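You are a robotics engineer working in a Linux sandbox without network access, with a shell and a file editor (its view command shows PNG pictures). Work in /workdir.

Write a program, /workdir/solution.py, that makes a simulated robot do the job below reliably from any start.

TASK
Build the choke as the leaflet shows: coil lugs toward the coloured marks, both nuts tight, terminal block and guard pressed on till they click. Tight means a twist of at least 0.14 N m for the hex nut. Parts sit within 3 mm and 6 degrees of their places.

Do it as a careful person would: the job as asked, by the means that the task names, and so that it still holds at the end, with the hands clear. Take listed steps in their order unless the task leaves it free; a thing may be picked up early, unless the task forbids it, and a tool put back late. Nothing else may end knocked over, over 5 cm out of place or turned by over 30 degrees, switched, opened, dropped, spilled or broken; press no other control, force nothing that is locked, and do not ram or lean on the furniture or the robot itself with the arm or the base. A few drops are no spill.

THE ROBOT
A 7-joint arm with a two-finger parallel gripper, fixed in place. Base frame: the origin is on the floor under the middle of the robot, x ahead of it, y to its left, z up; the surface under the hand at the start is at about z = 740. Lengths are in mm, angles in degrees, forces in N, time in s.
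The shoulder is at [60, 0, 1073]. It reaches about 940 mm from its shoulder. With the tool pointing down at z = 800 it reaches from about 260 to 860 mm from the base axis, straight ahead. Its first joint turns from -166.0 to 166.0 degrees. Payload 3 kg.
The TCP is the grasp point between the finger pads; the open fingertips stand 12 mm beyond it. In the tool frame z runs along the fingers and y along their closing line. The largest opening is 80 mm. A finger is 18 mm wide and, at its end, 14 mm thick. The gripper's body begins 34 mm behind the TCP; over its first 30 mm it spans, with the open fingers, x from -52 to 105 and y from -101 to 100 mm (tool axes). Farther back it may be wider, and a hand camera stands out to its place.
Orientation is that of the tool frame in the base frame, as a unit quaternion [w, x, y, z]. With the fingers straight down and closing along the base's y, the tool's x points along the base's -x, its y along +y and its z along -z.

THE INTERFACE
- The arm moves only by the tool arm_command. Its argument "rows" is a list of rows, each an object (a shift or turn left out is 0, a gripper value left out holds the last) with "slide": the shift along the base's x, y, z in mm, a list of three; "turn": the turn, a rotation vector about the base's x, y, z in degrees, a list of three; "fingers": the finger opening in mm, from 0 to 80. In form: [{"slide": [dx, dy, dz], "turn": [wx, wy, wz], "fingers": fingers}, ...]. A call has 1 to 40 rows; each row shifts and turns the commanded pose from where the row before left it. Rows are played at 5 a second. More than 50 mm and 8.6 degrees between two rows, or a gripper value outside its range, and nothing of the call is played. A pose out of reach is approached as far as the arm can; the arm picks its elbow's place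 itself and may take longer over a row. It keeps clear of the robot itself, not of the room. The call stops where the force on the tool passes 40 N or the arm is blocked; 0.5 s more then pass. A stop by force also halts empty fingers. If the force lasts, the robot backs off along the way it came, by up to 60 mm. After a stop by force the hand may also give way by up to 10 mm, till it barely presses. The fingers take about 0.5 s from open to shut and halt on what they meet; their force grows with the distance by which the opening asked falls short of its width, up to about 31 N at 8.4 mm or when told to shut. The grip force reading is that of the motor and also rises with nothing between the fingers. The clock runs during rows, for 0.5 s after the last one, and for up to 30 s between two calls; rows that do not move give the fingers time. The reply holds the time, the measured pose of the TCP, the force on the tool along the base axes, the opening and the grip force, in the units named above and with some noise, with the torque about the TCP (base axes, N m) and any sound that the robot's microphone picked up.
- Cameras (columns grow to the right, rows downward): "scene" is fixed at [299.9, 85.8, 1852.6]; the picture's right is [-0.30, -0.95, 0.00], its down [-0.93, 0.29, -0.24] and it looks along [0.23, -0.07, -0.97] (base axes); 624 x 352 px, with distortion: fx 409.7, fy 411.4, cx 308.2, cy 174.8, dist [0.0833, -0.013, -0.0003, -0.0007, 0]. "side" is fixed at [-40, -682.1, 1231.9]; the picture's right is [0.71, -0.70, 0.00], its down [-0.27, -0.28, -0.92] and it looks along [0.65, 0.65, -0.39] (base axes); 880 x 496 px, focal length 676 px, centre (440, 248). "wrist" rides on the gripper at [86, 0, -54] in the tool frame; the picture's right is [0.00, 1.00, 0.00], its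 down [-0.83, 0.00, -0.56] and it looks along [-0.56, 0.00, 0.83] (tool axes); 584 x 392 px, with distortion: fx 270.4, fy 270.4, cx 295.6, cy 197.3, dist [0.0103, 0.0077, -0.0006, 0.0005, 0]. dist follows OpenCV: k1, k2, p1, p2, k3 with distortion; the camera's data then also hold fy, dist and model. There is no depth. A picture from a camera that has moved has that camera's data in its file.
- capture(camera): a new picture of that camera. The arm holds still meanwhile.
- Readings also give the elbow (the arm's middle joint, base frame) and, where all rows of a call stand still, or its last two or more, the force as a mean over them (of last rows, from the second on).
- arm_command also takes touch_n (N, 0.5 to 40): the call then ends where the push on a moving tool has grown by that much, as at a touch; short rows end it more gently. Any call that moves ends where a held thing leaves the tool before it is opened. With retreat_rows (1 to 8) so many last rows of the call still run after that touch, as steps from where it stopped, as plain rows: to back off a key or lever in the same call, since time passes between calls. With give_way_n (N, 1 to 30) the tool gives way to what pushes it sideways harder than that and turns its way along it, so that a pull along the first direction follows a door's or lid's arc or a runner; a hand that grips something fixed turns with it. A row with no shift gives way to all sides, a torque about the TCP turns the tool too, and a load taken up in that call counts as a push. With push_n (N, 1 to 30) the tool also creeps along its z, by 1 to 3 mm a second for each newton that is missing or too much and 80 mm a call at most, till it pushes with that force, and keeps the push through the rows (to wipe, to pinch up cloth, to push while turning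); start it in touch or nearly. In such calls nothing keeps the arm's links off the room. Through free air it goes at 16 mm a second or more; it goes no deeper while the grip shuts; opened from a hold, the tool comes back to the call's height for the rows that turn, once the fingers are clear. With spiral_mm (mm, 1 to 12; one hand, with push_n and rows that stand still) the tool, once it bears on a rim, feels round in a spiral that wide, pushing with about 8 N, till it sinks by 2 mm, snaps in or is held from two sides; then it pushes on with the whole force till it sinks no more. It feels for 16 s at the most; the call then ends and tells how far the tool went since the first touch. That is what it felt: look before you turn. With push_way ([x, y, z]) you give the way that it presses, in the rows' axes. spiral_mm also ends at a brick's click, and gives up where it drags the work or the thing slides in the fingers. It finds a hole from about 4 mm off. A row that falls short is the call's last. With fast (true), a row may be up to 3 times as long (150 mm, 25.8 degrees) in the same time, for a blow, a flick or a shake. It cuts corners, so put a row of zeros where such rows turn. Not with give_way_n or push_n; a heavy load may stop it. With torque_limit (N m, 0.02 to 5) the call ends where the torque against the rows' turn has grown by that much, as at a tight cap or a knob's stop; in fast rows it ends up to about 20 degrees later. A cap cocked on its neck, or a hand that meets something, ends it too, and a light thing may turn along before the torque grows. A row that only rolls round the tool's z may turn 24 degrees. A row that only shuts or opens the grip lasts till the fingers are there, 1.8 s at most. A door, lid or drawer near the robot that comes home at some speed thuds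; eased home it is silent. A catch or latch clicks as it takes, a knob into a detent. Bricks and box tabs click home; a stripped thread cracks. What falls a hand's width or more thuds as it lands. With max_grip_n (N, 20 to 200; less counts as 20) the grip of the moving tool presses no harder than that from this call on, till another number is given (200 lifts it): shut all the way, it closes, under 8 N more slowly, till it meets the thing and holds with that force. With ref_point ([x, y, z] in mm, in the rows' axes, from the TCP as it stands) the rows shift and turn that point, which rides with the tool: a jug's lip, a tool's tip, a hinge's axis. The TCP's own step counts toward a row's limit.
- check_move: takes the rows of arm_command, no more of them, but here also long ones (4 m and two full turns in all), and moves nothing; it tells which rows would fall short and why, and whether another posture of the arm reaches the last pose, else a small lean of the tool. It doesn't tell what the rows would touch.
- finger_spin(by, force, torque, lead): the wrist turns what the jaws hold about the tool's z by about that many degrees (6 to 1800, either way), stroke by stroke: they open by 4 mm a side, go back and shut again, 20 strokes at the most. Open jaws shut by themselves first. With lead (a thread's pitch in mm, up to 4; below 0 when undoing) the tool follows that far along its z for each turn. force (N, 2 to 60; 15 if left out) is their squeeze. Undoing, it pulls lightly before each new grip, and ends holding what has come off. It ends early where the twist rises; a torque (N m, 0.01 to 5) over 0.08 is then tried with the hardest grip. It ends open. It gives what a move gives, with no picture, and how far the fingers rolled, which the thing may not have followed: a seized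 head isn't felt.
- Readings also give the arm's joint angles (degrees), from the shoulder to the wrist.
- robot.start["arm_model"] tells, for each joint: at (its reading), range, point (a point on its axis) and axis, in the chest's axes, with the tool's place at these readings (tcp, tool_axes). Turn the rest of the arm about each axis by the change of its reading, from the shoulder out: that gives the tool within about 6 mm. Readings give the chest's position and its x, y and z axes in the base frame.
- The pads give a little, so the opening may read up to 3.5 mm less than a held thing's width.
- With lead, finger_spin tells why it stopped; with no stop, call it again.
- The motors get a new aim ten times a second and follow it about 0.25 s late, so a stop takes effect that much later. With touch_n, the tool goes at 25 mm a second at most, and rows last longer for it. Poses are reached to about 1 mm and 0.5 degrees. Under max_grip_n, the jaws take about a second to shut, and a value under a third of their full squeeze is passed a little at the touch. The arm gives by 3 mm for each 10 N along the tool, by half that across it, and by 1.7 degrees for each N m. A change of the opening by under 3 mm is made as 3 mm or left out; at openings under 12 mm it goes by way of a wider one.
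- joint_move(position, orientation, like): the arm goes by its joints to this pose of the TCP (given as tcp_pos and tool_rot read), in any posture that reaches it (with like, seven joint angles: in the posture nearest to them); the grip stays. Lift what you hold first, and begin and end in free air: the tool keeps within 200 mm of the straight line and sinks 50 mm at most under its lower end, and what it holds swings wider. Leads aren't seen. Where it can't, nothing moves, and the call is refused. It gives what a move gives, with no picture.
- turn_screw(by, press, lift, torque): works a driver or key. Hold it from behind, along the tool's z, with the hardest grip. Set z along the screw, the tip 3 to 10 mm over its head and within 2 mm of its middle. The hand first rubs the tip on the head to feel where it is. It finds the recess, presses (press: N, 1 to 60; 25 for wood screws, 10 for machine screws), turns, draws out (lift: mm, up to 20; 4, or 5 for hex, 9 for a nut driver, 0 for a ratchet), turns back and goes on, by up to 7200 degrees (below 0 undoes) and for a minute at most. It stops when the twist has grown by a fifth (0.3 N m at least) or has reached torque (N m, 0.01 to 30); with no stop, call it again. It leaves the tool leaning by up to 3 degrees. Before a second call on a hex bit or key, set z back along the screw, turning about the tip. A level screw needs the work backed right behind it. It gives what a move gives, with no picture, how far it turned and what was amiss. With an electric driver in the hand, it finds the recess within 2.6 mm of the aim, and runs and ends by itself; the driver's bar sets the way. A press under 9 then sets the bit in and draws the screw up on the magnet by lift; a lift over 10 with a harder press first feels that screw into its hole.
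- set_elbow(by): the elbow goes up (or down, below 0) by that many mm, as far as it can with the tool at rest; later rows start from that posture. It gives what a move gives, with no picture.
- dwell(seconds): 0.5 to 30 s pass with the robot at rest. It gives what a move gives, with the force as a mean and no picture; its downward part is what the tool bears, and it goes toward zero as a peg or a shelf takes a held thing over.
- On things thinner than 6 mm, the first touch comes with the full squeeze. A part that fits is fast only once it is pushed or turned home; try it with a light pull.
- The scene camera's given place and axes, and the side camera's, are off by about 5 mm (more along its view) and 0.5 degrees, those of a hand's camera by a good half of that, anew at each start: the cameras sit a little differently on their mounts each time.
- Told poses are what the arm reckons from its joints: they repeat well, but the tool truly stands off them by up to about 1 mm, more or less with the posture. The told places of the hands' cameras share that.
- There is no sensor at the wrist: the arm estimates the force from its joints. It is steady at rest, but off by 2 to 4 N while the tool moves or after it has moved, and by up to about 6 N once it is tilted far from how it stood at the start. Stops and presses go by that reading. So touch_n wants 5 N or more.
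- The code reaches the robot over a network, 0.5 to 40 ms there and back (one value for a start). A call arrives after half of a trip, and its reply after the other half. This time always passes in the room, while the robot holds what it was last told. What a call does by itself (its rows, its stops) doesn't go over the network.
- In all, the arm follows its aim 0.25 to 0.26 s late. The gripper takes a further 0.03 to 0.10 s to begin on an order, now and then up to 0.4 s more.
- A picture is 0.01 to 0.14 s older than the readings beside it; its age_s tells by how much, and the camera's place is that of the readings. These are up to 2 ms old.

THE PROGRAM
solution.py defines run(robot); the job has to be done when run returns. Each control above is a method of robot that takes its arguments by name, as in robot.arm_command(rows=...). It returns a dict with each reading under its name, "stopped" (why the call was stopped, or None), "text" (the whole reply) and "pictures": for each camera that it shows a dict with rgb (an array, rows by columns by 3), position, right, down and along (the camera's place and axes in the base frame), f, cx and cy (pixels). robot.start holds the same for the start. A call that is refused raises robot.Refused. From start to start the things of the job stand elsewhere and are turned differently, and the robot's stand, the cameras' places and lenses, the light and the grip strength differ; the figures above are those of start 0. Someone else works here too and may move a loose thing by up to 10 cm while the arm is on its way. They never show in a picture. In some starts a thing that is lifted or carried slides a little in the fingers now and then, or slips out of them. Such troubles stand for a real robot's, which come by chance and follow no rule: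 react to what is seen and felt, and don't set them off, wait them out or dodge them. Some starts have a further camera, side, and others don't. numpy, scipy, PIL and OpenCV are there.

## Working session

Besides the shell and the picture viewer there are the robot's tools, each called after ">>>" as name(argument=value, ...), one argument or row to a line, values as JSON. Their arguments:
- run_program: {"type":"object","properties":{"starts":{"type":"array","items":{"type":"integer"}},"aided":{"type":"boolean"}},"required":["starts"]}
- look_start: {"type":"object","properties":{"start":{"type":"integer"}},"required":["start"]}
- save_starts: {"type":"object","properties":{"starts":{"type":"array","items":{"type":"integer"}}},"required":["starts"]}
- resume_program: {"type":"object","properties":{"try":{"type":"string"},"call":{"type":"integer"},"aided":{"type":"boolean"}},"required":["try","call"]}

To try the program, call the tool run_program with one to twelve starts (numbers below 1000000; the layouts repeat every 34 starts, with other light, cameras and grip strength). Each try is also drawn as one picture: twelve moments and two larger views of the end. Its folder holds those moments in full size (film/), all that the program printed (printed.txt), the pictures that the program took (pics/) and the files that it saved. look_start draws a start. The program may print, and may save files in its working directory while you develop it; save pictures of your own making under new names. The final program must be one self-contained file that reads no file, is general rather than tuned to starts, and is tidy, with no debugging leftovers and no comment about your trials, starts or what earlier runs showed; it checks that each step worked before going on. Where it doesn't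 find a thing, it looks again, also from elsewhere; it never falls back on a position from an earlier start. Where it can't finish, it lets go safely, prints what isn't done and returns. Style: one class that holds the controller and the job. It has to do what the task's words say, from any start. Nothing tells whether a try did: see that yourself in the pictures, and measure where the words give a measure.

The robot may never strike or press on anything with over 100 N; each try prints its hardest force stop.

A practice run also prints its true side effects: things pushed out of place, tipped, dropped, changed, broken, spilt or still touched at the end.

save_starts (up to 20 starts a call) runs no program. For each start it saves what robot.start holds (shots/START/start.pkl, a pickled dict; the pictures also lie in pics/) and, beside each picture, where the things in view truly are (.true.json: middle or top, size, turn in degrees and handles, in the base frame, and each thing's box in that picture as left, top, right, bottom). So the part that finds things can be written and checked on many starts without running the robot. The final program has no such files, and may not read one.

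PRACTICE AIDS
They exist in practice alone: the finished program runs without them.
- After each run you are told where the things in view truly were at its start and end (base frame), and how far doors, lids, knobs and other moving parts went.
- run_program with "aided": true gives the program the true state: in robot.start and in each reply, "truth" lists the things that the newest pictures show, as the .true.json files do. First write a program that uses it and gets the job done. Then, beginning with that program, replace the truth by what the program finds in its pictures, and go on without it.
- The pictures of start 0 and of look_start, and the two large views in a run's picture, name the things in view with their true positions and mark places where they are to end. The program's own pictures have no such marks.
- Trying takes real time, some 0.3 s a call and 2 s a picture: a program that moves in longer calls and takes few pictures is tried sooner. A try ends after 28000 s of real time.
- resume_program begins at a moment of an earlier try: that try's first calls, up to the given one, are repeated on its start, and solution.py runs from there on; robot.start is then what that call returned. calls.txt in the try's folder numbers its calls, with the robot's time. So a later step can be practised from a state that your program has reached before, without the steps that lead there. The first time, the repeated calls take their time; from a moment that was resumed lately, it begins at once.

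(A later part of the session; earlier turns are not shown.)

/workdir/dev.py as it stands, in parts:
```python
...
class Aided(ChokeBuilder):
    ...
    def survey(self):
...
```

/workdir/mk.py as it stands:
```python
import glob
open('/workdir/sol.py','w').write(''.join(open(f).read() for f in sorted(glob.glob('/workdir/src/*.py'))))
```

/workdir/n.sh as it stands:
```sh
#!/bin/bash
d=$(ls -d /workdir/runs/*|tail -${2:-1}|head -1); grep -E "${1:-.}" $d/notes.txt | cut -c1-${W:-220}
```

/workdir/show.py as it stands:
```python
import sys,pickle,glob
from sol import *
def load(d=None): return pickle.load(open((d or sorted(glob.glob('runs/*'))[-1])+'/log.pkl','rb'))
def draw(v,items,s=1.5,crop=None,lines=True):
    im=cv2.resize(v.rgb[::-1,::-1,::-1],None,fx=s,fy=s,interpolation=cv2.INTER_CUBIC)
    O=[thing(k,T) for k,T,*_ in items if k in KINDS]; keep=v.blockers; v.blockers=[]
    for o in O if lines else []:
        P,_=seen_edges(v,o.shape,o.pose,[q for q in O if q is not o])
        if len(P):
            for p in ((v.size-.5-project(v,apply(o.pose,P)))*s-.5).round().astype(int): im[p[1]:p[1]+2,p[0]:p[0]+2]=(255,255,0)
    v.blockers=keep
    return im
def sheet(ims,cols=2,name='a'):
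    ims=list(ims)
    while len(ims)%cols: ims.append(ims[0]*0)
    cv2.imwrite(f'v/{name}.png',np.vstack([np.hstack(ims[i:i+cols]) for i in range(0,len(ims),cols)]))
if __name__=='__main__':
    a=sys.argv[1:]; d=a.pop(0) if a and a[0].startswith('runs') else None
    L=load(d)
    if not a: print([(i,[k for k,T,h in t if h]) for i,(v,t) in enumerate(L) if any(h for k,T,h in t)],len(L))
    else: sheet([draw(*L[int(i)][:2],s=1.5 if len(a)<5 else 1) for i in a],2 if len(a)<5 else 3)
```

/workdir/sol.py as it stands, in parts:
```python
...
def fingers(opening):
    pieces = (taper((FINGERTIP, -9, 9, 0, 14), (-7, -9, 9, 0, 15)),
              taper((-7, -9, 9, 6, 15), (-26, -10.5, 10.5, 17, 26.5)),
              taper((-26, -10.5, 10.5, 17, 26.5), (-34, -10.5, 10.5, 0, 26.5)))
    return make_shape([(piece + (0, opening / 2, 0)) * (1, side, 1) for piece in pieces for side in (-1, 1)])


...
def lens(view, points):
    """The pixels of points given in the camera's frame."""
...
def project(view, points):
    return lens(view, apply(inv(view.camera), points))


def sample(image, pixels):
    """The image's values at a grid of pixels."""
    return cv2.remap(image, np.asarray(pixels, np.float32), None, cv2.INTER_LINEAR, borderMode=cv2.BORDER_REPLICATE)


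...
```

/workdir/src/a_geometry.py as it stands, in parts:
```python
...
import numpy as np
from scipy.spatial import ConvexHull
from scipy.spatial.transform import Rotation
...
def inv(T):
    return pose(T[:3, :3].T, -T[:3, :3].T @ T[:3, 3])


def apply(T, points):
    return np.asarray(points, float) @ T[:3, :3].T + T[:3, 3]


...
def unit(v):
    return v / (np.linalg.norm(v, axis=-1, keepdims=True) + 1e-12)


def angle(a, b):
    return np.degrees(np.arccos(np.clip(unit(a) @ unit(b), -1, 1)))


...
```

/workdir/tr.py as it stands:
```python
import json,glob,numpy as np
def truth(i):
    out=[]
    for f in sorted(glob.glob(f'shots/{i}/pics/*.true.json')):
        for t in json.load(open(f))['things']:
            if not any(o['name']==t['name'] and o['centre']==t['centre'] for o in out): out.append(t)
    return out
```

>>> run_program(
  starts=[1,4,8,13,14,22,25,26,28,29,30,32],
  aided=true,
)

```text
start 1: the program ran to its end; ended at 21 s after 20 calls; force stops 0; side effects: none; picture: runs/015_start1/film.png
truly, at the start (base frame, mm): choke core middle [320.0, -433.0, 808.0], turned -137.0 degrees; insulating collar middle [534.0, -30.0, 751.0], turned -4.0 degrees; insulating collar middle [480.0, -121.0, 752.0], turned -38.0 degrees; choke coil middle [698.0, -321.0, 763.0], turned -61.0 degrees; insulating collar middle [738.0, -162.0, 744.0], turned 147.0 degrees; insulating collar middle [264.0, -251.0, 744.0], turned -39.0 degrees; choke coil middle [421.0, -45.0, 763.0], turned 128.0 degrees; insulating collar middle [368.0, -114.0, 749.0], turned 118.0 degrees; insulating collar middle [208.0, -306.0, 744.0], turned 18.0 degrees; choke coil middle [592.0, -402.0, 763.0], turned -41.0 degrees; iron yoke middle [371.0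, -623.0, 751.0], turned 55.0 degrees; clamp bar middle [-47.0, -744.0, 755.0], turned 138.0 degrees; hex nut middle [34.0, -467.0, 754.0], turned -48.0 degrees; hex nut middle [12.0, -668.0, 754.0], turned -74.0 degrees; terminal block middle [144.0, -406.0, 752.0], turned -71.0 degrees; terminal guard middle [111.0, -631.0, 755.0], turned 133.0 degrees
truly, at the end (base frame, mm): choke core middle [320.0, -433.0, 808.0], turned -137.0 degrees; insulating collar middle [534.0, -30.0, 751.0], turned -4.0 degrees; insulating collar middle [480.0, -121.0, 752.0], turned -38.0 degrees; choke coil middle [698.0, -321.0, 763.0], turned -61.0 degrees; insulating collar middle [738.0, -162.0, 744.0], turned 147.0 degrees; insulating collar middle [264.0, -251.0, 744.0], turned -39.0 degrees; choke coil middle [421.0, -45.0, 763.0], turned 128.0 degrees; insulating collar middle [368.0, -114.0, 749.0], turned 118.0 degrees; insulating collar middle [208.0, -306.0, 744.0], turned 18.0 degrees; choke coil middle [592.0, -402.0, 763.0], turned -41.0 degrees; iron yoke middle [371.0, -623.0, 751.0], turned 55.0 degrees; clamp bar middle [-47.0, -744.0, 755.0], turned 138.0 degrees; hex nut middle [34.0, -467.0, 754.0], turned -48.0 degrees; hex nut middle [12.0, -668.0, 754.0], turned -74.0 degrees; terminal block middle [144.0, -406.0, 752.0], turned -71.0 degrees; terminal guard middle [111.0, -631.0, 755.0], turned 133.0 degrees

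start 4: the program ran to its end; ended at 18 s after 20 calls; force stops 0; side effects: none; picture: runs/015_start4/film.png
truly, at the start (base frame, mm): choke core middle [551.0, 380.0, 808.0], turned -54.0 degrees; insulating collar middle [420.0, 553.0, 752.0], turned 81.0 degrees; insulating collar middle [234.0, 727.0, 744.0], turned -45.0 degrees; choke coil middle [524.0, 604.0, 763.0], turned -152.0 degrees; insulating collar middle [116.0, 550.0, 751.0], turned 42.0 degrees; insulating collar middle [601.0, 538.0, 744.0], turned 72.0 degrees; choke coil middle [255.0, 438.0, 771.0], turned 111.0 degrees; insulating collar middle [389.0, 267.0, 744.0], turned -48.0 degrees; insulating collar middle [163.0, 617.0, 749.0], turned 39.0 degrees; choke coil middle [352.0, 807.0, 763.0], turned -27.0 degrees; iron yoke middle [766.0, 187.0, 759.0], turned 141.0 degrees; clamp bar middle [803.0, 213.0, 755.0], turned -43.0 degrees; hex nut middle [557.0, 230.0, 746.0], turned 121.0 degrees; hex nut middle [835.0, 306.0, 746.0], turned 33.0 degrees; terminal block middle [754.0, -61.0, 758.0], turned 142.0 degrees; terminal guard middle [520.0, 133.0, 753.0], turned 134.0 degrees
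truly, at the end (base frame, mm): choke core middle [551.0, 380.0, 808.0], turned -54.0 degrees; insulating collar middle [420.0, 553.0, 752.0], turned 81.0 degrees; insulating collar middle [234.0, 727.0, 744.0], turned -45.0 degrees; choke coil middle [524.0, 604.0, 763.0], turned -152.0 degrees; insulating collar middle [116.0, 550.0, 751.0], turned 42.0 degrees; insulating collar middle [601.0, 538.0, 744.0], turned 72.0 degrees; choke coil middle [255.0, 438.0, 771.0], turned 111.0 degrees; insulating collar middle [389.0, 267.0, 744.0], turned -48.0 degrees; insulating collar middle [163.0, 617.0, 749.0], turned 39.0 degrees; choke coil middle [352.0, 807.0, 763.0], turned -27.0 degrees; iron yoke middle [766.0, 187.0, 759.0], turned 141.0 degrees; clamp bar middle [803.0, 213.0, 755.0], turned -43.0 degrees; hex nut middle [557.0, 230.0, 746.0], turned 121.0 degrees; hex nut middle [835.0, 306.0, 746.0], turned 33.0 degrees; terminal block middle [754.0, -61.0, 758.0], turned 142.0 degrees; terminal guard middle [520.0, 133.0, 753.0], turned 134.0 degrees

start 8: the program ran to its end; ended at 22 s after 20 calls; force stops 0; side effects: none; picture: runs/015_start8/film.png
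truly, at the start (base frame, mm): choke core middle [403.0, 382.0, 808.0], turned -45.0 degrees; insulating collar middle [67.0, 581.0, 751.0], turned 156.0 degrees; insulating collar middle [277.0, 818.0, 752.0], turned 0.0 degrees; choke coil middle [188.0, 609.0, 771.0], turned 49.0 degrees; insulating collar middle [84.0, 759.0, 744.0], turned 58.0 degrees; insulating collar middle [320.0, 323.0, 744.0], turned -158.0 degrees; choke coil middle [513.0, 468.0, 763.0], turned 89.0 degrees; insulating collar middle [262.0, 662.0, 752.0], turned -106.0 degrees; insulating collar middle [165.0, 472.0, 752.0], turned -140.0 degrees; choke coil middle [365.0, 601.0, 771.0], turned 134.0 degrees; iron yoke middle [677.0, 28.0, 752.0], turned -139.0 degrees; clamp bar middle [821.0, 220.0, 755.0], turned -41.0 degrees; hex nut middle [693.0, 290.0, 754.0], turned 148.0 degrees; hex nut middle [785.0, 0.0, 746.0], turned -6.0 degrees; terminal block middle [663.0, 141.0, 760.0], turned -178.0 degrees; terminal guard middle [560.0, 274.0, 755.0], turned -144.0 degrees
truly, at the end (base frame, mm): choke core middle [403.0, 382.0, 808.0], turned -45.0 degrees; insulating collar middle [67.0, 581.0, 751.0], turned 156.0 degrees; insulating collar middle [277.0, 818.0, 752.0], turned 0.0 degrees; choke coil middle [188.0, 609.0, 771.0], turned 49.0 degrees; insulating collar middle [84.0, 759.0, 744.0], turned 58.0 degrees; insulating collar middle [320.0, 323.0, 744.0], turned -158.0 degrees; choke coil middle [513.0, 468.0, 763.0], turned 89.0 degrees; insulating collar middle [262.0, 662.0, 752.0], turned -106.0 degrees; insulating collar middle [165.0, 472.0, 752.0], turned -140.0 degrees; choke coil middle [365.0, 601.0, 771.0], turned 134.0 degrees; iron yoke middle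 [677.0, 28.0, 752.0], turned -139.0 degrees; clamp bar middle [821.0, 220.0, 755.0], turned -41.0 degrees; hex nut middle [693.0, 290.0, 754.0], turned 148.0 degrees; hex nut middle [785.0, 0.0, 746.0], turned -6.0 degrees; terminal block middle [663.0, 141.0, 760.0], turned -178.0 degrees; terminal guard middle [560.0, 274.0, 755.0], turned -144.0 degrees

start 13: the program ran to its end; ended at 19 s after 20 calls; force stops 0; side effects: none; picture: runs/015_start13/film.png
truly, at the start (base frame, mm): choke core middle [450.0, 481.0, 808.0], turned -30.0 degrees; insulating collar middle [242.0, 642.0, 752.0], turned -75.0 degrees; insulating collar middle [-35.0, 698.0, 744.0], turned 15.0 degrees; choke coil middle [368.0, 828.0, 763.0], turned -51.0 degrees; insulating collar middle [95.0, 549.0, 751.0], turned -125.0 degrees; insulating collar middle [74.0, 783.0, 744.0], turned -46.0 degrees; choke coil middle [231.0, 765.0, 771.0], turned 154.0 degrees; insulating collar middle [432.0, 318.0, 744.0], turned -68.0 degrees; insulating collar middle [390.0, 738.0, 744.0], turned -149.0 degrees; choke coil middle [294.0, 393.0, 763.0], turned 119.0 degrees; iron yoke middle [646.0, 407.0, 759.0], turned -143.0 degrees; clamp bar middle [845.0, 389.0, 747.0], turned -71.0 degrees; hex nut middle [605.0, 163.0, 754.0], turned -64.0 degrees; hex nut middle [627.0, 120.0, 754.0], turned -54.0 degrees; terminal block middle [678.0, 71.0, 759.0], turned 19.0 degrees; terminal guard middle [772.0, 168.0, 754.0], turned -33.0 degrees
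truly, at the end (base frame, mm): choke core middle [450.0, 481.0, 808.0], turned -30.0 degrees; insulating collar middle [242.0, 642.0, 752.0], turned -75.0 degrees; insulating collar middle [-35.0, 698.0, 744.0], turned 15.0 degrees; choke coil middle [368.0, 828.0, 763.0], turned -51.0 degrees; insulating collar middle [95.0, 549.0, 751.0], turned -125.0 degrees; insulating collar middle [74.0, 783.0, 744.0], turned -46.0 degrees; choke coil middle [231.0, 765.0, 771.0], turned 154.0 degrees; insulating collar middle [432.0, 318.0, 744.0], turned -68.0 degrees; insulating collar middle [390.0, 738.0, 744.0], turned -149.0 degrees; choke coil middle [294.0, 393.0, 763.0], turned 119.0 degrees; iron yoke middle [646.0, 407.0, 759.0], turned -143.0 degrees; clamp bar middle [845.0, 389.0, 747.0], turned -71.0 degrees; hex nut middle [605.0, 163.0, 754.0], turned -64.0 degrees; hex nut middle [627.0, 120.0, 754.0], turned -54.0 degrees; terminal block middle [678.0, 71.0, 759.0], turned 19.0 degrees; terminal guard middle [772.0, 168.0, 754.0], turned -33.0 degrees

start 14: the program ran to its end; ended at 21 s after 20 calls; force stops 0; side effects: none; picture: runs/015_start14/film.png
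truly, at the start (base frame, mm): choke core middle [421.0, -118.0, 808.0], turned 168.0 degrees; insulating collar middle [361.0, 243.0, 752.0], turned -141.0 degrees; insulating collar middle [489.0, 183.0, 752.0], turned -70.0 degrees; choke coil middle [635.0, 140.0, 767.0], turned 80.0 degrees; insulating collar middle [291.0, 80.0, 749.0], turned 117.0 degrees; insulating collar middle [604.0, -31.0, 744.0], turned -83.0 degrees; choke coil middle [626.0, 226.0, 769.0], turned -122.0 degrees; insulating collar middle [453.0, 269.0, 752.0], turned 36.0 degrees; insulating collar middle [528.0, 425.0, 744.0], turned 128.0 degrees; choke coil middle [527.0, 59.0, 769.0], turned -111.0 degrees; iron yoke middle [639.0, -222.0, 757.0], turned -101.0 degrees; clamp bar middle [685.0, -377.0, 753.0], turned 164.0 degrees; hex nut middle [483.0, -378.0, 754.0], turned -148.0 degrees; hex nut middle [401.0, -461.0, 754.0], turned 35.0 degrees; terminal block middle [390.0, -557.0, 752.0], turned 168.0 degrees; terminal guard middle [570.0, -252.0, 755.0], turned 79.0 degrees
truly, at the end (base frame, mm): choke core middle [421.0, -118.0, 808.0], turned 168.0 degrees; insulating collar middle [361.0, 243.0, 752.0], turned -141.0 degrees; insulating collar middle [489.0, 183.0, 752.0], turned -70.0 degrees; choke coil middle [635.0, 140.0, 767.0], turned 80.0 degrees; insulating collar middle [291.0, 80.0, 749.0], turned 117.0 degrees; insulating collar middle [604.0, -31.0, 744.0], turned -83.0 degrees; choke coil middle [626.0, 226.0, 769.0], turned -122.0 degrees; insulating collar middle [453.0, 269.0, 752.0], turned 36.0 degrees; insulating collar middle [528.0, 425.0, 744.0], turned 128.0 degrees; choke coil middle [527.0, 59.0, 769.0], turned -111.0 degrees;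 iron yoke middle [639.0, -222.0, 757.0], turned -101.0 degrees; clamp bar middle [685.0, -377.0, 753.0], turned 164.0 degrees; hex nut middle [483.0, -378.0, 754.0], turned -148.0 degrees; hex nut middle [401.0, -461.0, 754.0], turned 35.0 degrees; terminal block middle [390.0, -557.0, 752.0], turned 168.0 degrees; terminal guard middle [570.0, -252.0, 755.0], turned 79.0 degrees

start 22: the program ran to its end; ended at 20 s after 20 calls; force stops 0; side effects: none; picture: runs/015_start22/film.png
truly, at the start (base frame, mm): choke core middle [421.0, 285.0, 808.0], turned 32.0 degrees; insulating collar middle [69.0, 517.0, 752.0], turned -148.0 degrees; insulating collar middle [295.0, 436.0, 752.0], turned -160.0 degrees; choke coil middle [323.0, 813.0, 763.0], turned -148.0 degrees; insulating collar middle [112.0, 627.0, 752.0], turned -68.0 degrees; insulating collar middle [472.0, 750.0, 744.0], turned -23.0 degrees; choke coil middle [172.0, 712.0, 768.0], turned -148.0 degrees; insulating collar middle [423.0, 457.0, 744.0], turned -148.0 degrees; insulating collar middle [593.0, 451.0, 744.0], turned 151.0 degrees; choke coil middle [427.0, 607.0, 768.0], turned 26.0 degrees; iron yoke middle [603.0, 271.0, 752.0], turned -148.0 degrees; clamp bar middle [851.0, 164.0, 755.0], turned -70.0 degrees; hex nut middle [728.0, 312.0, 754.0], turned -163.0 degrees; hex nut middle [480.0, 167.0, 747.0], turned 23.0 degrees; terminal block middle [653.0, 190.0, 760.0], turned -57.0 degrees; terminal guard middle [734.0, 103.0, 755.0], turned 62.0 degrees
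truly, at the end (base frame, mm): choke core middle [421.0, 285.0, 808.0], turned 32.0 degrees; insulating collar middle [69.0, 517.0, 752.0], turned -148.0 degrees; insulating collar middle [295.0, 436.0, 752.0], turned -160.0 degrees; choke coil middle [323.0, 813.0, 763.0], turned -148.0 degrees; insulating collar middle [112.0, 627.0, 752.0], turned -68.0 degrees; insulating collar middle [472.0, 750.0, 744.0], turned -23.0 degrees; choke coil middle [172.0, 712.0, 768.0], turned -148.0 degrees; insulating collar middle [423.0, 457.0, 744.0], turned -148.0 degrees; insulating collar middle [593.0, 451.0, 744.0], turned 151.0 degrees; choke coil middle [427.0, 607.0, 768.0], turned 26.0 degrees; iron yoke middle [603.0, 271.0, 752.0], turned -148.0 degrees; clamp bar middle [851.0, 164.0, 755.0], turned -70.0 degrees; hex nut middle [728.0, 312.0, 754.0], turned -163.0 degrees; hex nut middle [480.0, 167.0, 747.0], turned 23.0 degrees; terminal block middle [653.0, 190.0, 760.0], turned -57.0 degrees; terminal guard middle [734.0, 103.0, 755.0], turned 62.0 degrees

start 25: the program ran to its end; ended at 22 s after 20 calls; force stops 0; side effects: none; picture: runs/015_start25/film.png
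truly, at the start (base frame, mm): choke core middle [420.0, 394.0, 808.0], turned -135.0 degrees; insulating collar middle [196.0, 370.0, 751.0], turned -32.0 degrees; insulating collar middle [-51.0, 597.0, 744.0], turned 109.0 degrees; choke coil middle [74.0, 712.0, 763.0], turned 128.0 degrees; insulating collar middle [195.0, 793.0, 744.0], turned -15.0 degrees; insulating collar middle [195.0, 507.0, 752.0], turned 176.0 degrees; choke coil middle [362.0, 492.0, 768.0], turned -158.0 degrees; insulating collar middle [-1.0, 477.0, 744.0], turned 34.0 degrees; insulating collar middle [272.0, 452.0, 752.0], turned -86.0 degrees; choke coil middle [588.0, 401.0, 763.0], turned -134.0 degrees; iron yoke middle [459.0, 145.0, 759.0], turned -36.0 degrees; clamp bar middle [775.0, 104.0, 747.0], turned 48.0 degrees; hex nut middle [534.0, 77.0, 754.0], turned 54.0 degrees; hex nut middle [557.0, 129.0, 754.0], turned -79.0 degrees; terminal block middle [656.0, 284.0, 757.0], turned 136.0 degrees; terminal guard middle [270.0, 260.0, 747.0], turned 95.0 degrees
truly, at the end (base frame, mm): choke core middle [420.0, 394.0, 808.0], turned -135.0 degrees; insulating collar middle [196.0, 370.0, 751.0], turned -32.0 degrees; insulating collar middle [-51.0, 597.0, 744.0], turned 109.0 degrees; choke coil middle [74.0, 712.0, 763.0], turned 128.0 degrees; insulating collar middle [195.0, 793.0, 744.0], turned -15.0 degrees; insulating collar middle [195.0, 507.0, 752.0], turned 176.0 degrees; choke coil middle [362.0, 492.0, 768.0], turned -158.0 degrees; insulating collar middle [-1.0, 477.0, 744.0], turned 34.0 degrees; insulating collar middle [272.0, 452.0, 752.0], turned -86.0 degrees; choke coil middle [588.0, 401.0, 763.0], turned -134.0 degrees; iron yoke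 middle [459.0, 145.0, 759.0], turned -36.0 degrees; clamp bar middle [775.0, 104.0, 747.0], turned 48.0 degrees; hex nut middle [534.0, 77.0, 754.0], turned 54.0 degrees; hex nut middle [557.0, 129.0, 754.0], turned -79.0 degrees; terminal block middle [656.0, 284.0, 757.0], turned 136.0 degrees; terminal guard middle [270.0, 260.0, 747.0], turned 95.0 degrees

start 26: the program ran to its end; ended at 22 s after 20 calls; force stops 0; side effects: none; picture: runs/015_start26/film.png
truly, at the start (base frame, mm): choke core middle [594.0, 27.0, 808.0], turned -82.0 degrees; insulating collar middle [453.0, 102.0, 744.0], turned -133.0 degrees; insulating collar middle [539.0, 467.0, 752.0], turned 59.0 degrees; choke coil middle [769.0, 460.0, 768.0], turned -124.0 degrees; insulating collar middle [439.0, 331.0, 752.0], turned -63.0 degrees; insulating collar middle [828.0, 331.0, 744.0], turned -158.0 degrees; choke coil middle [429.0, 475.0, 768.0], turned 13.0 degrees; insulating collar middle [558.0, 279.0, 752.0], turned -146.0 degrees; insulating collar middle [652.0, 491.0, 750.0], turned -73.0 degrees; choke coil middle [687.0, 258.0, 771.0], turned -152.0 degrees; iron yoke middle [529.0, -247.0, 759.0], turned -92.0 degrees; clamp bar middle [687.0, -285.0, 755.0], turned -69.0 degrees; hex nut middle [604.0, -419.0, 754.0], turned 46.0 degrees; hex nut middle [857.0, -302.0, 746.0], turned -17.0 degrees; terminal block middle [592.0, -254.0, 760.0], turned 77.0 degrees; terminal guard middle [453.0, -17.0, 747.0], turned -62.0 degrees
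truly, at the end (base frame, mm): choke core middle [594.0, 27.0, 808.0], turned -82.0 degrees; insulating collar middle [453.0, 102.0, 744.0], turned -133.0 degrees; insulating collar middle [539.0, 467.0, 752.0], turned 59.0 degrees; choke coil middle [769.0, 460.0, 768.0], turned -124.0 degrees; insulating collar middle [439.0, 331.0, 752.0], turned -63.0 degrees; insulating collar middle [828.0, 331.0, 744.0], turned -158.0 degrees; choke coil middle [429.0, 475.0, 768.0], turned 13.0 degrees; insulating collar middle [558.0, 279.0, 752.0], turned -146.0 degrees; insulating collar middle [652.0, 491.0, 750.0], turned -73.0 degrees; choke coil middle [687.0, 258.0, 771.0], turned -152.0 degrees; iron yoke middle [529.0, -247.0, 759.0], turned -92.0 degrees; clamp bar middle [687.0, -285.0, 755.0], turned -69.0 degrees; hex nut middle [604.0, -419.0, 754.0], turned 46.0 degrees; hex nut middle [857.0, -302.0, 746.0], turned -17.0 degrees; terminal block middle [592.0, -254.0, 760.0], turned 77.0 degrees; terminal guard middle [453.0, -17.0, 747.0], turned -62.0 degrees

start 28: the program ran to its end; ended at 21 s after 20 calls; force stops 0; side effects: none; picture: runs/015_start28/film.png
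truly, at the start (base frame, mm): choke core middle [548.0, 163.0, 808.0], turned -90.0 degrees; insulating collar middle [399.0, 596.0, 750.0], turned -168.0 degrees; insulating collar middle [507.0, 497.0, 752.0], turned -176.0 degrees; choke coil middle [710.0, 442.0, 763.0], turned 158.0 degrees; insulating collar middle [606.0, 414.0, 752.0], turned -86.0 degrees; insulating collar middle [615.0, 638.0, 744.0], turned 101.0 degrees; choke coil middle [438.0, 284.0, 767.0], turned -71.0 degrees; insulating collar middle [405.0, 365.0, 752.0], turned -91.0 degrees; insulating collar middle [711.0, 175.0, 744.0], turned -1.0 degrees; choke coil middle [615.0, 337.0, 771.0], turned -75.0 degrees; iron yoke middle [407.0, 120.0, 751.0], turned 85.0 degrees; clamp bar middle [681.0, 18.0, 752.0], turned -74.0 degrees; hex nut middle [690.0, -180.0, 746.0], turned -6.0 degrees; hex nut middle [586.0, -297.0, 746.0], turned 161.0 degrees; terminal block middle [528.0, -142.0, 760.0], turned 136.0 degrees; terminal guard middle [442.0, -55.0, 755.0], turned -90.0 degrees
truly, at the end (base frame, mm): choke core middle [548.0, 163.0, 808.0], turned -90.0 degrees; insulating collar middle [399.0, 596.0, 750.0], turned -168.0 degrees; insulating collar middle [507.0, 497.0, 752.0], turned -176.0 degrees; choke coil middle [710.0, 442.0, 763.0], turned 158.0 degrees; insulating collar middle [606.0, 414.0, 752.0], turned -86.0 degrees; insulating collar middle [615.0, 638.0, 744.0], turned 101.0 degrees; choke coil middle [438.0, 284.0, 767.0], turned -71.0 degrees; insulating collar middle [405.0, 365.0, 752.0], turned -91.0 degrees; insulating collar middle [711.0, 175.0, 744.0], turned -1.0 degrees; choke coil middle [615.0, 337.0, 771.0], turned -75.0 degrees; iron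 yoke middle [407.0, 120.0, 751.0], turned 85.0 degrees; clamp bar middle [681.0, 18.0, 752.0], turned -74.0 degrees; hex nut middle [690.0, -180.0, 746.0], turned -6.0 degrees; hex nut middle [586.0, -297.0, 746.0], turned 161.0 degrees; terminal block middle [528.0, -142.0, 760.0], turned 136.0 degrees; terminal guard middle [442.0, -55.0, 755.0], turned -90.0 degrees

start 29: the program ran to its end; ended at 23 s after 20 calls; force stops 0; side effects: none; picture: runs/015_start29/film.png
truly, at the start (base frame, mm): choke core middle [521.0, 80.0, 808.0], turned -91.0 degrees; insulating collar middle [365.0, 167.0, 744.0], turned 147.0 degrees; insulating collar middle [650.0, 284.0, 752.0], turned -133.0 degrees; choke coil middle [644.0, 478.0, 771.0], turned 20.0 degrees; insulating collar middle [401.0, -3.0, 744.0], turned -119.0 degrees; insulating collar middle [647.0, 557.0, 744.0], turned 84.0 degrees; choke coil middle [378.0, 519.0, 767.0], turned 176.0 degrees; insulating collar middle [487.0, 324.0, 752.0], turned -148.0 degrees; insulating collar middle [633.0, 165.0, 744.0], turned 78.0 degrees; choke coil middle [615.0, 371.0, 771.0], turned -5.0 degrees; iron yoke middle [522.0, -409.0, 752.0], turned 11.0 degrees; clamp bar middle [684.0, -263.0, 755.0], turned -156.0 degrees; hex nut middle [467.0, -189.0, 754.0], turned -63.0 degrees; hex nut middle [339.0, -65.0, 746.0], turned 115.0 degrees; terminal block middle [663.0, 65.0, 752.0], turned 74.0 degrees; terminal guard middle [481.0, -278.0, 755.0], turned -172.0 degrees
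truly, at the end (base frame, mm): choke core middle [521.0, 80.0, 808.0], turned -91.0 degrees; insulating collar middle [365.0, 167.0, 744.0], turned 147.0 degrees; insulating collar middle [650.0, 284.0, 752.0], turned -133.0 degrees; choke coil middle [644.0, 478.0, 771.0], turned 20.0 degrees; insulating collar middle [401.0, -3.0, 744.0], turned -119.0 degrees; insulating collar middle [647.0, 557.0, 744.0], turned 84.0 degrees; choke coil middle [378.0, 519.0, 767.0], turned 176.0 degrees; insulating collar middle [487.0, 324.0, 752.0], turned -148.0 degrees; insulating collar middle [633.0, 165.0, 744.0], turned 78.0 degrees; choke coil middle [615.0, 371.0, 771.0], turned -5.0 degrees; iron yoke middle [522.0, -409.0, 752.0], turned 11.0 degrees; clamp bar middle [684.0, -263.0, 755.0], turned -156.0 degrees; hex nut middle [467.0, -189.0, 754.0], turned -63.0 degrees; hex nut middle [339.0, -65.0, 746.0], turned 115.0 degrees; terminal block middle [663.0, 65.0, 752.0], turned 74.0 degrees; terminal guard middle [481.0, -278.0, 755.0], turned -172.0 degrees

start 30: the program ran to its end; ended at 21 s after 20 calls; force stops 0; side effects: none; picture: runs/015_start30/film.png
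truly, at the start (base frame, mm): choke core middle [448.0, 324.0, 808.0], turned -44.0 degrees; insulating collar middle [37.0, 568.0, 751.0], turned -149.0 degrees; insulating collar middle [354.0, 559.0, 752.0], turned 28.0 degrees; choke coil middle [166.0, 765.0, 768.0], turned 156.0 degrees; insulating collar middle [155.0, 604.0, 752.0], turned 105.0 degrees; insulating collar middle [279.0, 604.0, 752.0], turned -122.0 degrees; choke coil middle [471.0, 477.0, 763.0], turned 55.0 degrees; insulating collar middle [220.0, 562.0, 752.0], turned 65.0 degrees; insulating collar middle [279.0, 245.0, 744.0], turned -123.0 degrees; choke coil middle [399.0, 200.0, 763.0], turned -121.0 degrees; iron yoke middle [701.0, -120.0, 751.0], turned 6.0 degrees; clamp bar middle [791.0, 168.0, 755.0], turned -34.0 degrees; hex nut middle [445.0, 58.0, 746.0], turned 44.0 degrees; hex nut middle [526.0, 362.0, 746.0], turned 141.0 degrees; terminal block middle [613.0, 127.0, 760.0], turned -54.0 degrees; terminal guard middle [639.0, 181.0, 755.0], turned -57.0 degrees
truly, at the end (base frame, mm): choke core middle [448.0, 324.0, 808.0], turned -44.0 degrees; insulating collar middle [37.0, 568.0, 751.0], turned -149.0 degrees; insulating collar middle [354.0, 559.0, 752.0], turned 28.0 degrees; choke coil middle [166.0, 765.0, 768.0], turned 156.0 degrees; insulating collar middle [155.0, 604.0, 752.0], turned 105.0 degrees; insulating collar middle [279.0, 604.0, 752.0], turned -122.0 degrees; choke coil middle [471.0, 477.0, 763.0], turned 55.0 degrees; insulating collar middle [220.0, 562.0, 752.0], turned 65.0 degrees; insulating collar middle [279.0, 245.0, 744.0], turned -123.0 degrees; choke coil middle [399.0, 200.0, 763.0], turned -121.0 degrees; iron yoke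 middle [701.0, -120.0, 751.0], turned 6.0 degrees; clamp bar middle [791.0, 168.0, 755.0], turned -34.0 degrees; hex nut middle [445.0, 58.0, 746.0], turned 44.0 degrees; hex nut middle [526.0, 362.0, 746.0], turned 141.0 degrees; terminal block middle [613.0, 127.0, 760.0], turned -54.0 degrees; terminal guard middle [639.0, 181.0, 755.0], turned -57.0 degrees

start 32: the program ran to its end; ended at 21 s after 20 calls; force stops 0; side effects: none; picture: runs/015_start32/film.png
truly, at the start (base frame, mm): choke core middle [490.0, 70.0, 808.0], turned -90.0 degrees; insulating collar middle [380.0, 579.0, 744.0], turned -169.0 degrees; insulating collar middle [304.0, 455.0, 751.0], turned -92.0 degrees; choke coil middle [388.0, 366.0, 771.0], turned 75.0 degrees; insulating collar middle [349.0, 183.0, 744.0], turned -102.0 degrees; insulating collar middle [631.0, 348.0, 748.0], turned -5.0 degrees; choke coil middle [300.0, 286.0, 769.0], turned 22.0 degrees; insulating collar middle [471.0, 244.0, 752.0], turned 148.0 degrees; insulating collar middle [585.0, 511.0, 750.0], turned 54.0 degrees; choke coil middle [595.0, 66.0, 763.0], turned 72.0 degrees; iron yoke middle [660.0, -228.0, 757.0], turned 3.0 degrees; clamp bar middle [617.0, -293.0, 755.0], turned 9.0 degrees; hex nut middle [410.0, -5.0, 746.0], turned 2.0 degrees; hex nut middle [478.0, -372.0, 754.0], turned -69.0 degrees; terminal block middle [380.0, 71.0, 752.0], turned -74.0 degrees; terminal guard middle [411.0, -398.0, 753.0], turned -41.0 degrees
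truly, at the end (base frame, mm): choke core middle [490.0, 70.0, 808.0], turned -90.0 degrees; insulating collar middle [380.0, 579.0, 744.0], turned -169.0 degrees; insulating collar middle [304.0, 455.0, 751.0], turned -92.0 degrees; choke coil middle [388.0, 366.0, 771.0], turned 75.0 degrees; insulating collar middle [349.0, 183.0, 744.0], turned -102.0 degrees; insulating collar middle [631.0, 348.0, 748.0], turned -5.0 degrees; choke coil middle [300.0, 286.0, 769.0], turned 22.0 degrees; insulating collar middle [471.0, 244.0, 752.0], turned 148.0 degrees; insulating collar middle [585.0, 511.0, 750.0], turned 54.0 degrees; choke coil middle [595.0, 66.0, 763.0], turned 72.0 degrees; iron yoke middle [660.0, -228.0, 757.0], turned 3.0 degrees; clamp bar middle [617.0, -293.0, 755.0], turned 9.0 degrees; hex nut middle [410.0, -5.0, 746.0], turned 2.0 degrees; hex nut middle [478.0, -372.0, 754.0], turned -69.0 degrees; terminal block middle [380.0, 71.0, 752.0], turned -74.0 degrees; terminal guard middle [411.0, -398.0, 753.0], turned -41.0 degrees
```

```bash
cd /workdir; cat runs/015*/notes.txt | grep -c True; ./n.sh | cut -c1-130 | sed -n '1p;6p;10p'; python3 - <<'E'
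from show import *
ims=[]
for d in sorted(glob.glob('runs/015_*')):
    V,st=pickle.load(open(d+'/survey.pkl','rb')); ims.append(V[7].rgb[::-1,::-1,::-1].copy()); cv2.putText(ims[-1],d[-7:],(250,20),0,.7,(255,255,255),2)
sheet(ims,3)
E
```

```text
110
3 True [  6.49 428.43 992.29  -0.01   0.01  22.27] [29.2, -1.7, -22.7, 130.2, -0.4, 73.7, 0.4] [[  6.47  -1.66  -0.   130.08  -0. 
13 True [100.47 687.53 996.57   0.    -0.    18.27] [84.7, 45.9, 26.4, 62.5, -16.8, 93.6, 7.9] [[100.46  43.34  -0.    62.49  -0.0
22 True [ 12.48 687.46 996.57  -0.01   0.    18.27] [13.1, 43.3, -1.1, 62.6, 0.7, 92.4, -0.4] [[12.47 43.32 -0.   62.53 -0.   92.4
```

View /workdir/v/a.png

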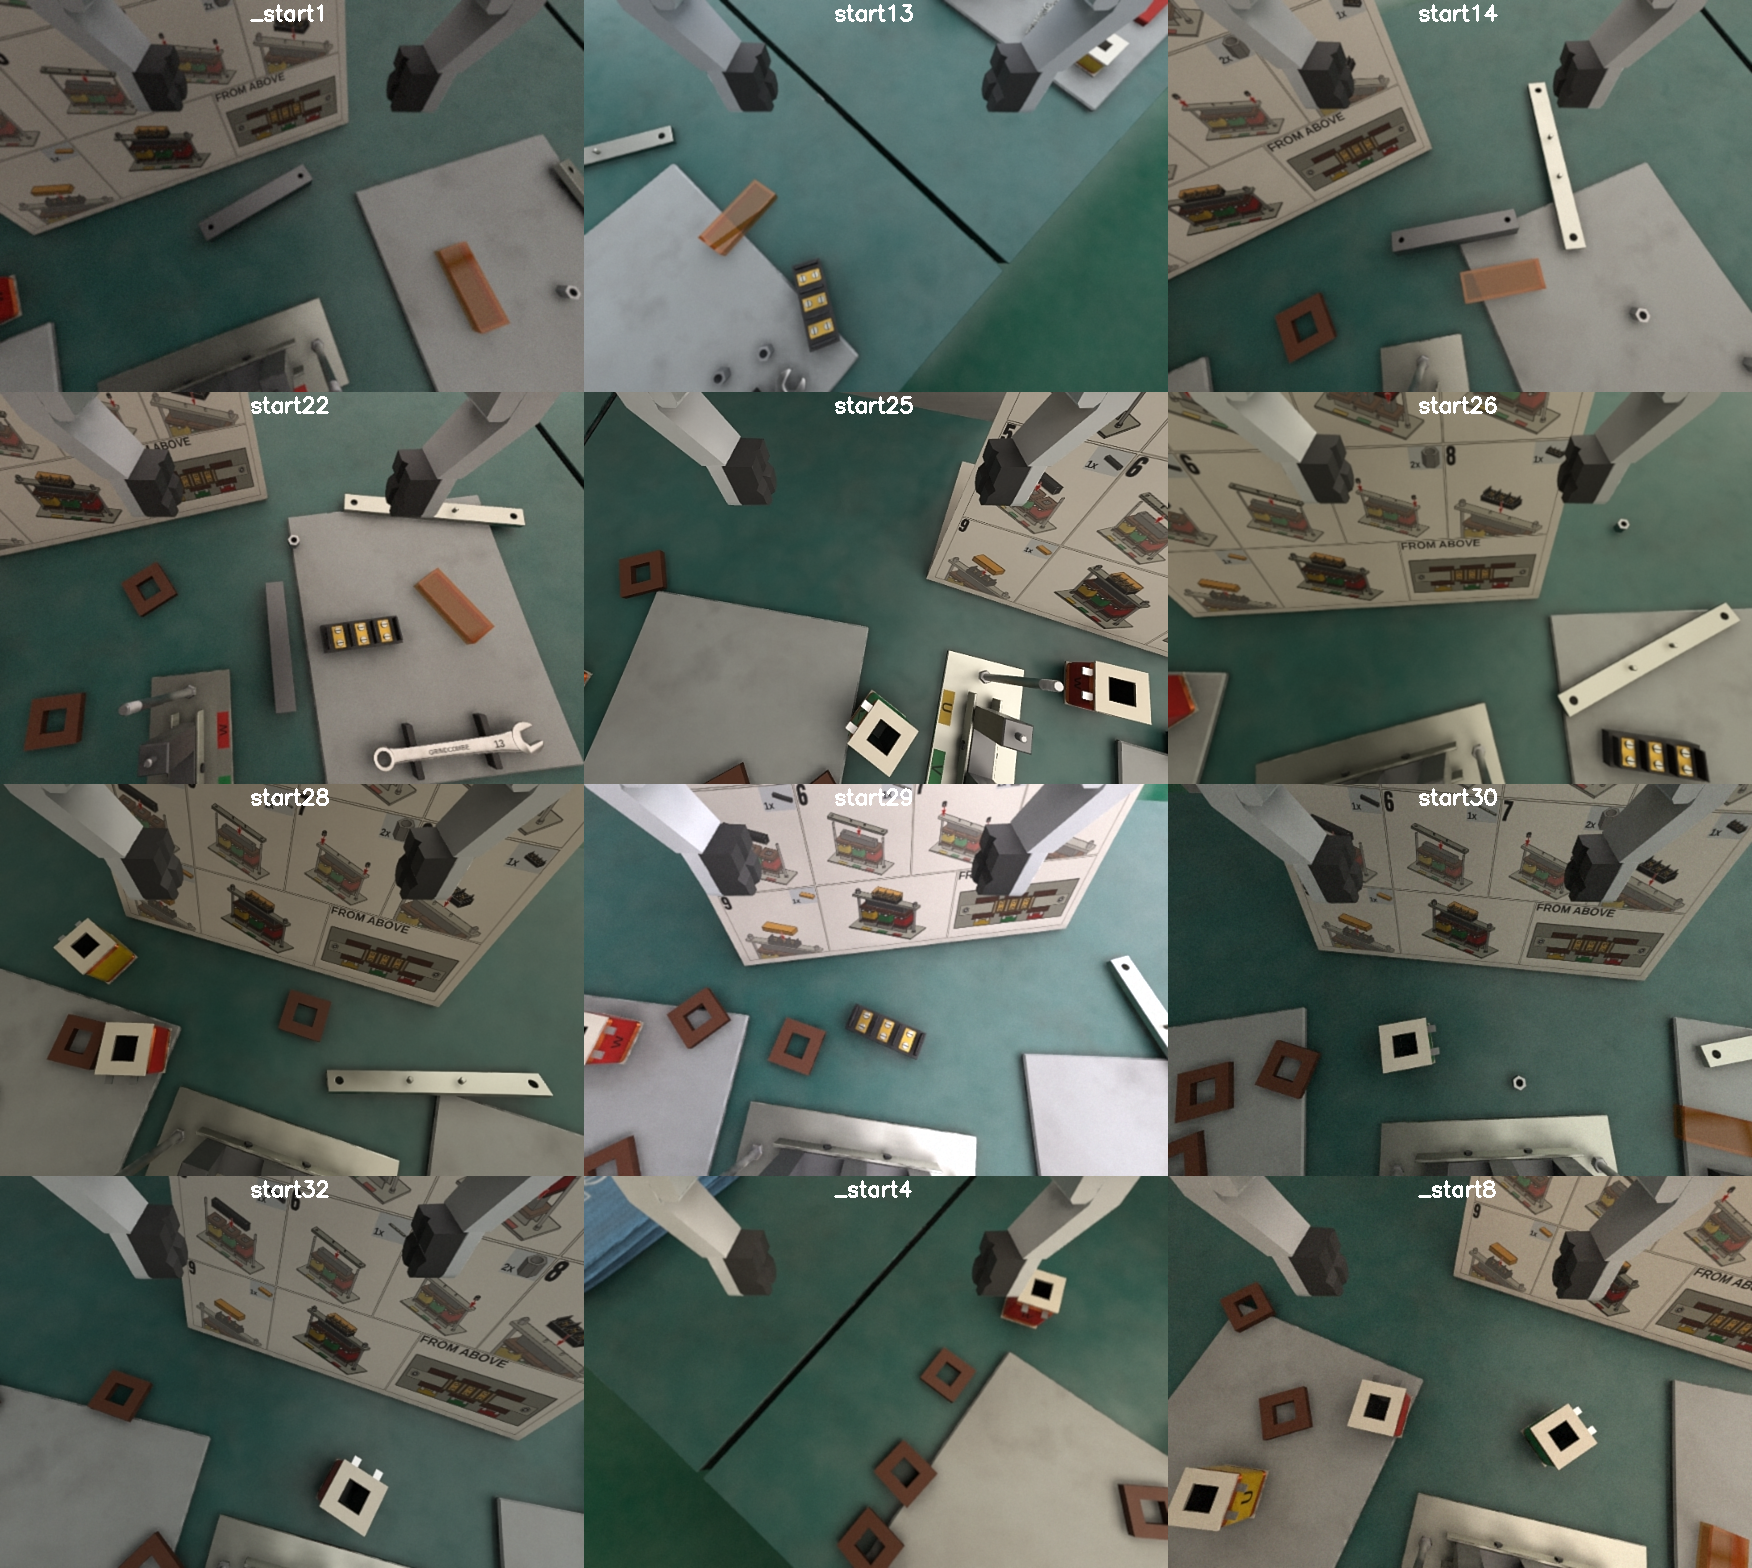

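```bash
cd /workdir
cat > src/d_search.py <<'E'
# ---------------------------------------------------------------- finding things in pictures

def ground_grid(middle, size, cell):
    """A level grid round a point.  It runs along the base's x from column to column."""
    counts = np.array([next_fast_len(int(s / cell)) for s in size])
    return SimpleNamespace(corner=np.asarray(middle[:2]) - counts * cell / 2, cell=cell, counts=counts)


def from_above(views, grid, z):
    """Lays the views onto a level plane.  Gives its colours, its edges and where it was seen.

    An edge is a complex number: twice the angle of its normal, and up to 1 long for how plain it is.
    """
    x, y = np.meshgrid(*(grid.corner[k] + grid.cell * np.arange(grid.counts[k]) for k in (0, 1)))
    colours, edges, total = np.zeros((*x.shape, 3), np.float32), np.zeros(x.shape, np.complex64), np.zeros(x.shape)
    for view in views:
        eye = view.camera[:3, 3]
        near = np.hypot(x - eye[0], y - eye[1]) < 1.5 * (eye[2] - z)
        if not near.any():
            continue
        box = tuple(slice(k.min(), k.max() + 1) for k in np.nonzero(near))
        local = apply(inv(view.camera), np.stack([x[box], y[box], np.full(x[box].shape, z)], -1))
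        pixels = lens(view, local)
        seen = near[box] & (local[..., 2] > 30) & (sample(free_pixels(view), pixels) > 250)
        weight = cv2.GaussianBlur(cv2.erode(seen.astype(np.float32), np.ones((5, 5))), (5, 5), 0) * seen
        weight *= (200 / np.linalg.norm(local, axis=-1)) ** 8
        rgb = sample(cv2.GaussianBlur(view.rgb, (0, 0), .8), pixels).astype(np.float32)
        gx, gy = (cv2.Sobel(np.log(rgb + 20), -1, *order, scale=1 / 8) for order in ((1, 0), (0, 1)))
        slope = (gx * gx - gy * gy).sum(2) + 2j * (gx * gy).sum(2)
        edges[box] += weight * slope / (np.abs(slope) + .004)
        colours[box] += weight[..., None] * rgb
        total[box] += weight
    divisor = np.maximum(total, 1e-12).astype(np.float32)
    return SimpleNamespace(colours=colours / divisor[..., None], edges=edges / divisor, seen=total > 1e-9, grid=grid, z=z)


def free_pixels(view):
    """A mask of the picture without its rim and the fingers."""
    mask = np.zeros(view.size[::-1], np.uint8)
    mask[2:-2, 2:-2] = 255
    for solid in fingers(view.opening).solids:
        hull = cv2.convexHull(project(view, apply(view.tool, solid)).astype(np.int32))
        cv2.fillConvexPoly(mask, hull, 0)
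        cv2.polylines(mask, [hull], True, 0, 14)
    return mask


E
sed -i 's/^from scipy.spatial import ConvexHull/from scipy.fft import fft2, ifft2, next_fast_len\nfrom scipy.spatial import ConvexHull/' src/a_geometry.py; python3 mk.py
cat > sv.py <<'E'
from show import *
import tr,time,os
np.set_printoptions(suppress=True,precision=2,linewidth=200)
def surveys():
    for d in sorted(glob.glob('runs/*/survey.pkl')):
        if '014_' in d: continue
        n=int(d.split('start')[1].split('/')[0]); V,st=pickle.load(open(d,'rb'))
        yield n,V,st,tr.truth(n%34)
def one(n): return next(s for s in surveys() if s[0]==n)
E
python3 - <<'E'
from sv import *
ims=[]
for n in (22,30,14,25):
    n,V,st,T=one(n); c=np.array(T[0]['centre'])
    g=ground_grid(np.array([60,0,0])+unit((c-(60,0,0))*(1,1,0))*550,(1400,1400),2); t=time.time(); m=from_above(V,g,750); print(time.time()-t)
    ims.append(m.colours[::-1,:,::-1].astype(np.uint8))
    if n in (22,30): ims.append(cv2.cvtColor(np.dstack([(np.angle(m.edges)/np.pi*90%180),np.full(m.seen.shape,200),np.abs(m.edges)*255]).astype(np.uint8),cv2.COLOR_HSV2BGR)[::-1])
sheet(ims,3)
E
```

```text
0.28374624252319336
0.27480554580688477
0.2683224678039551
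0.257798433303833
```

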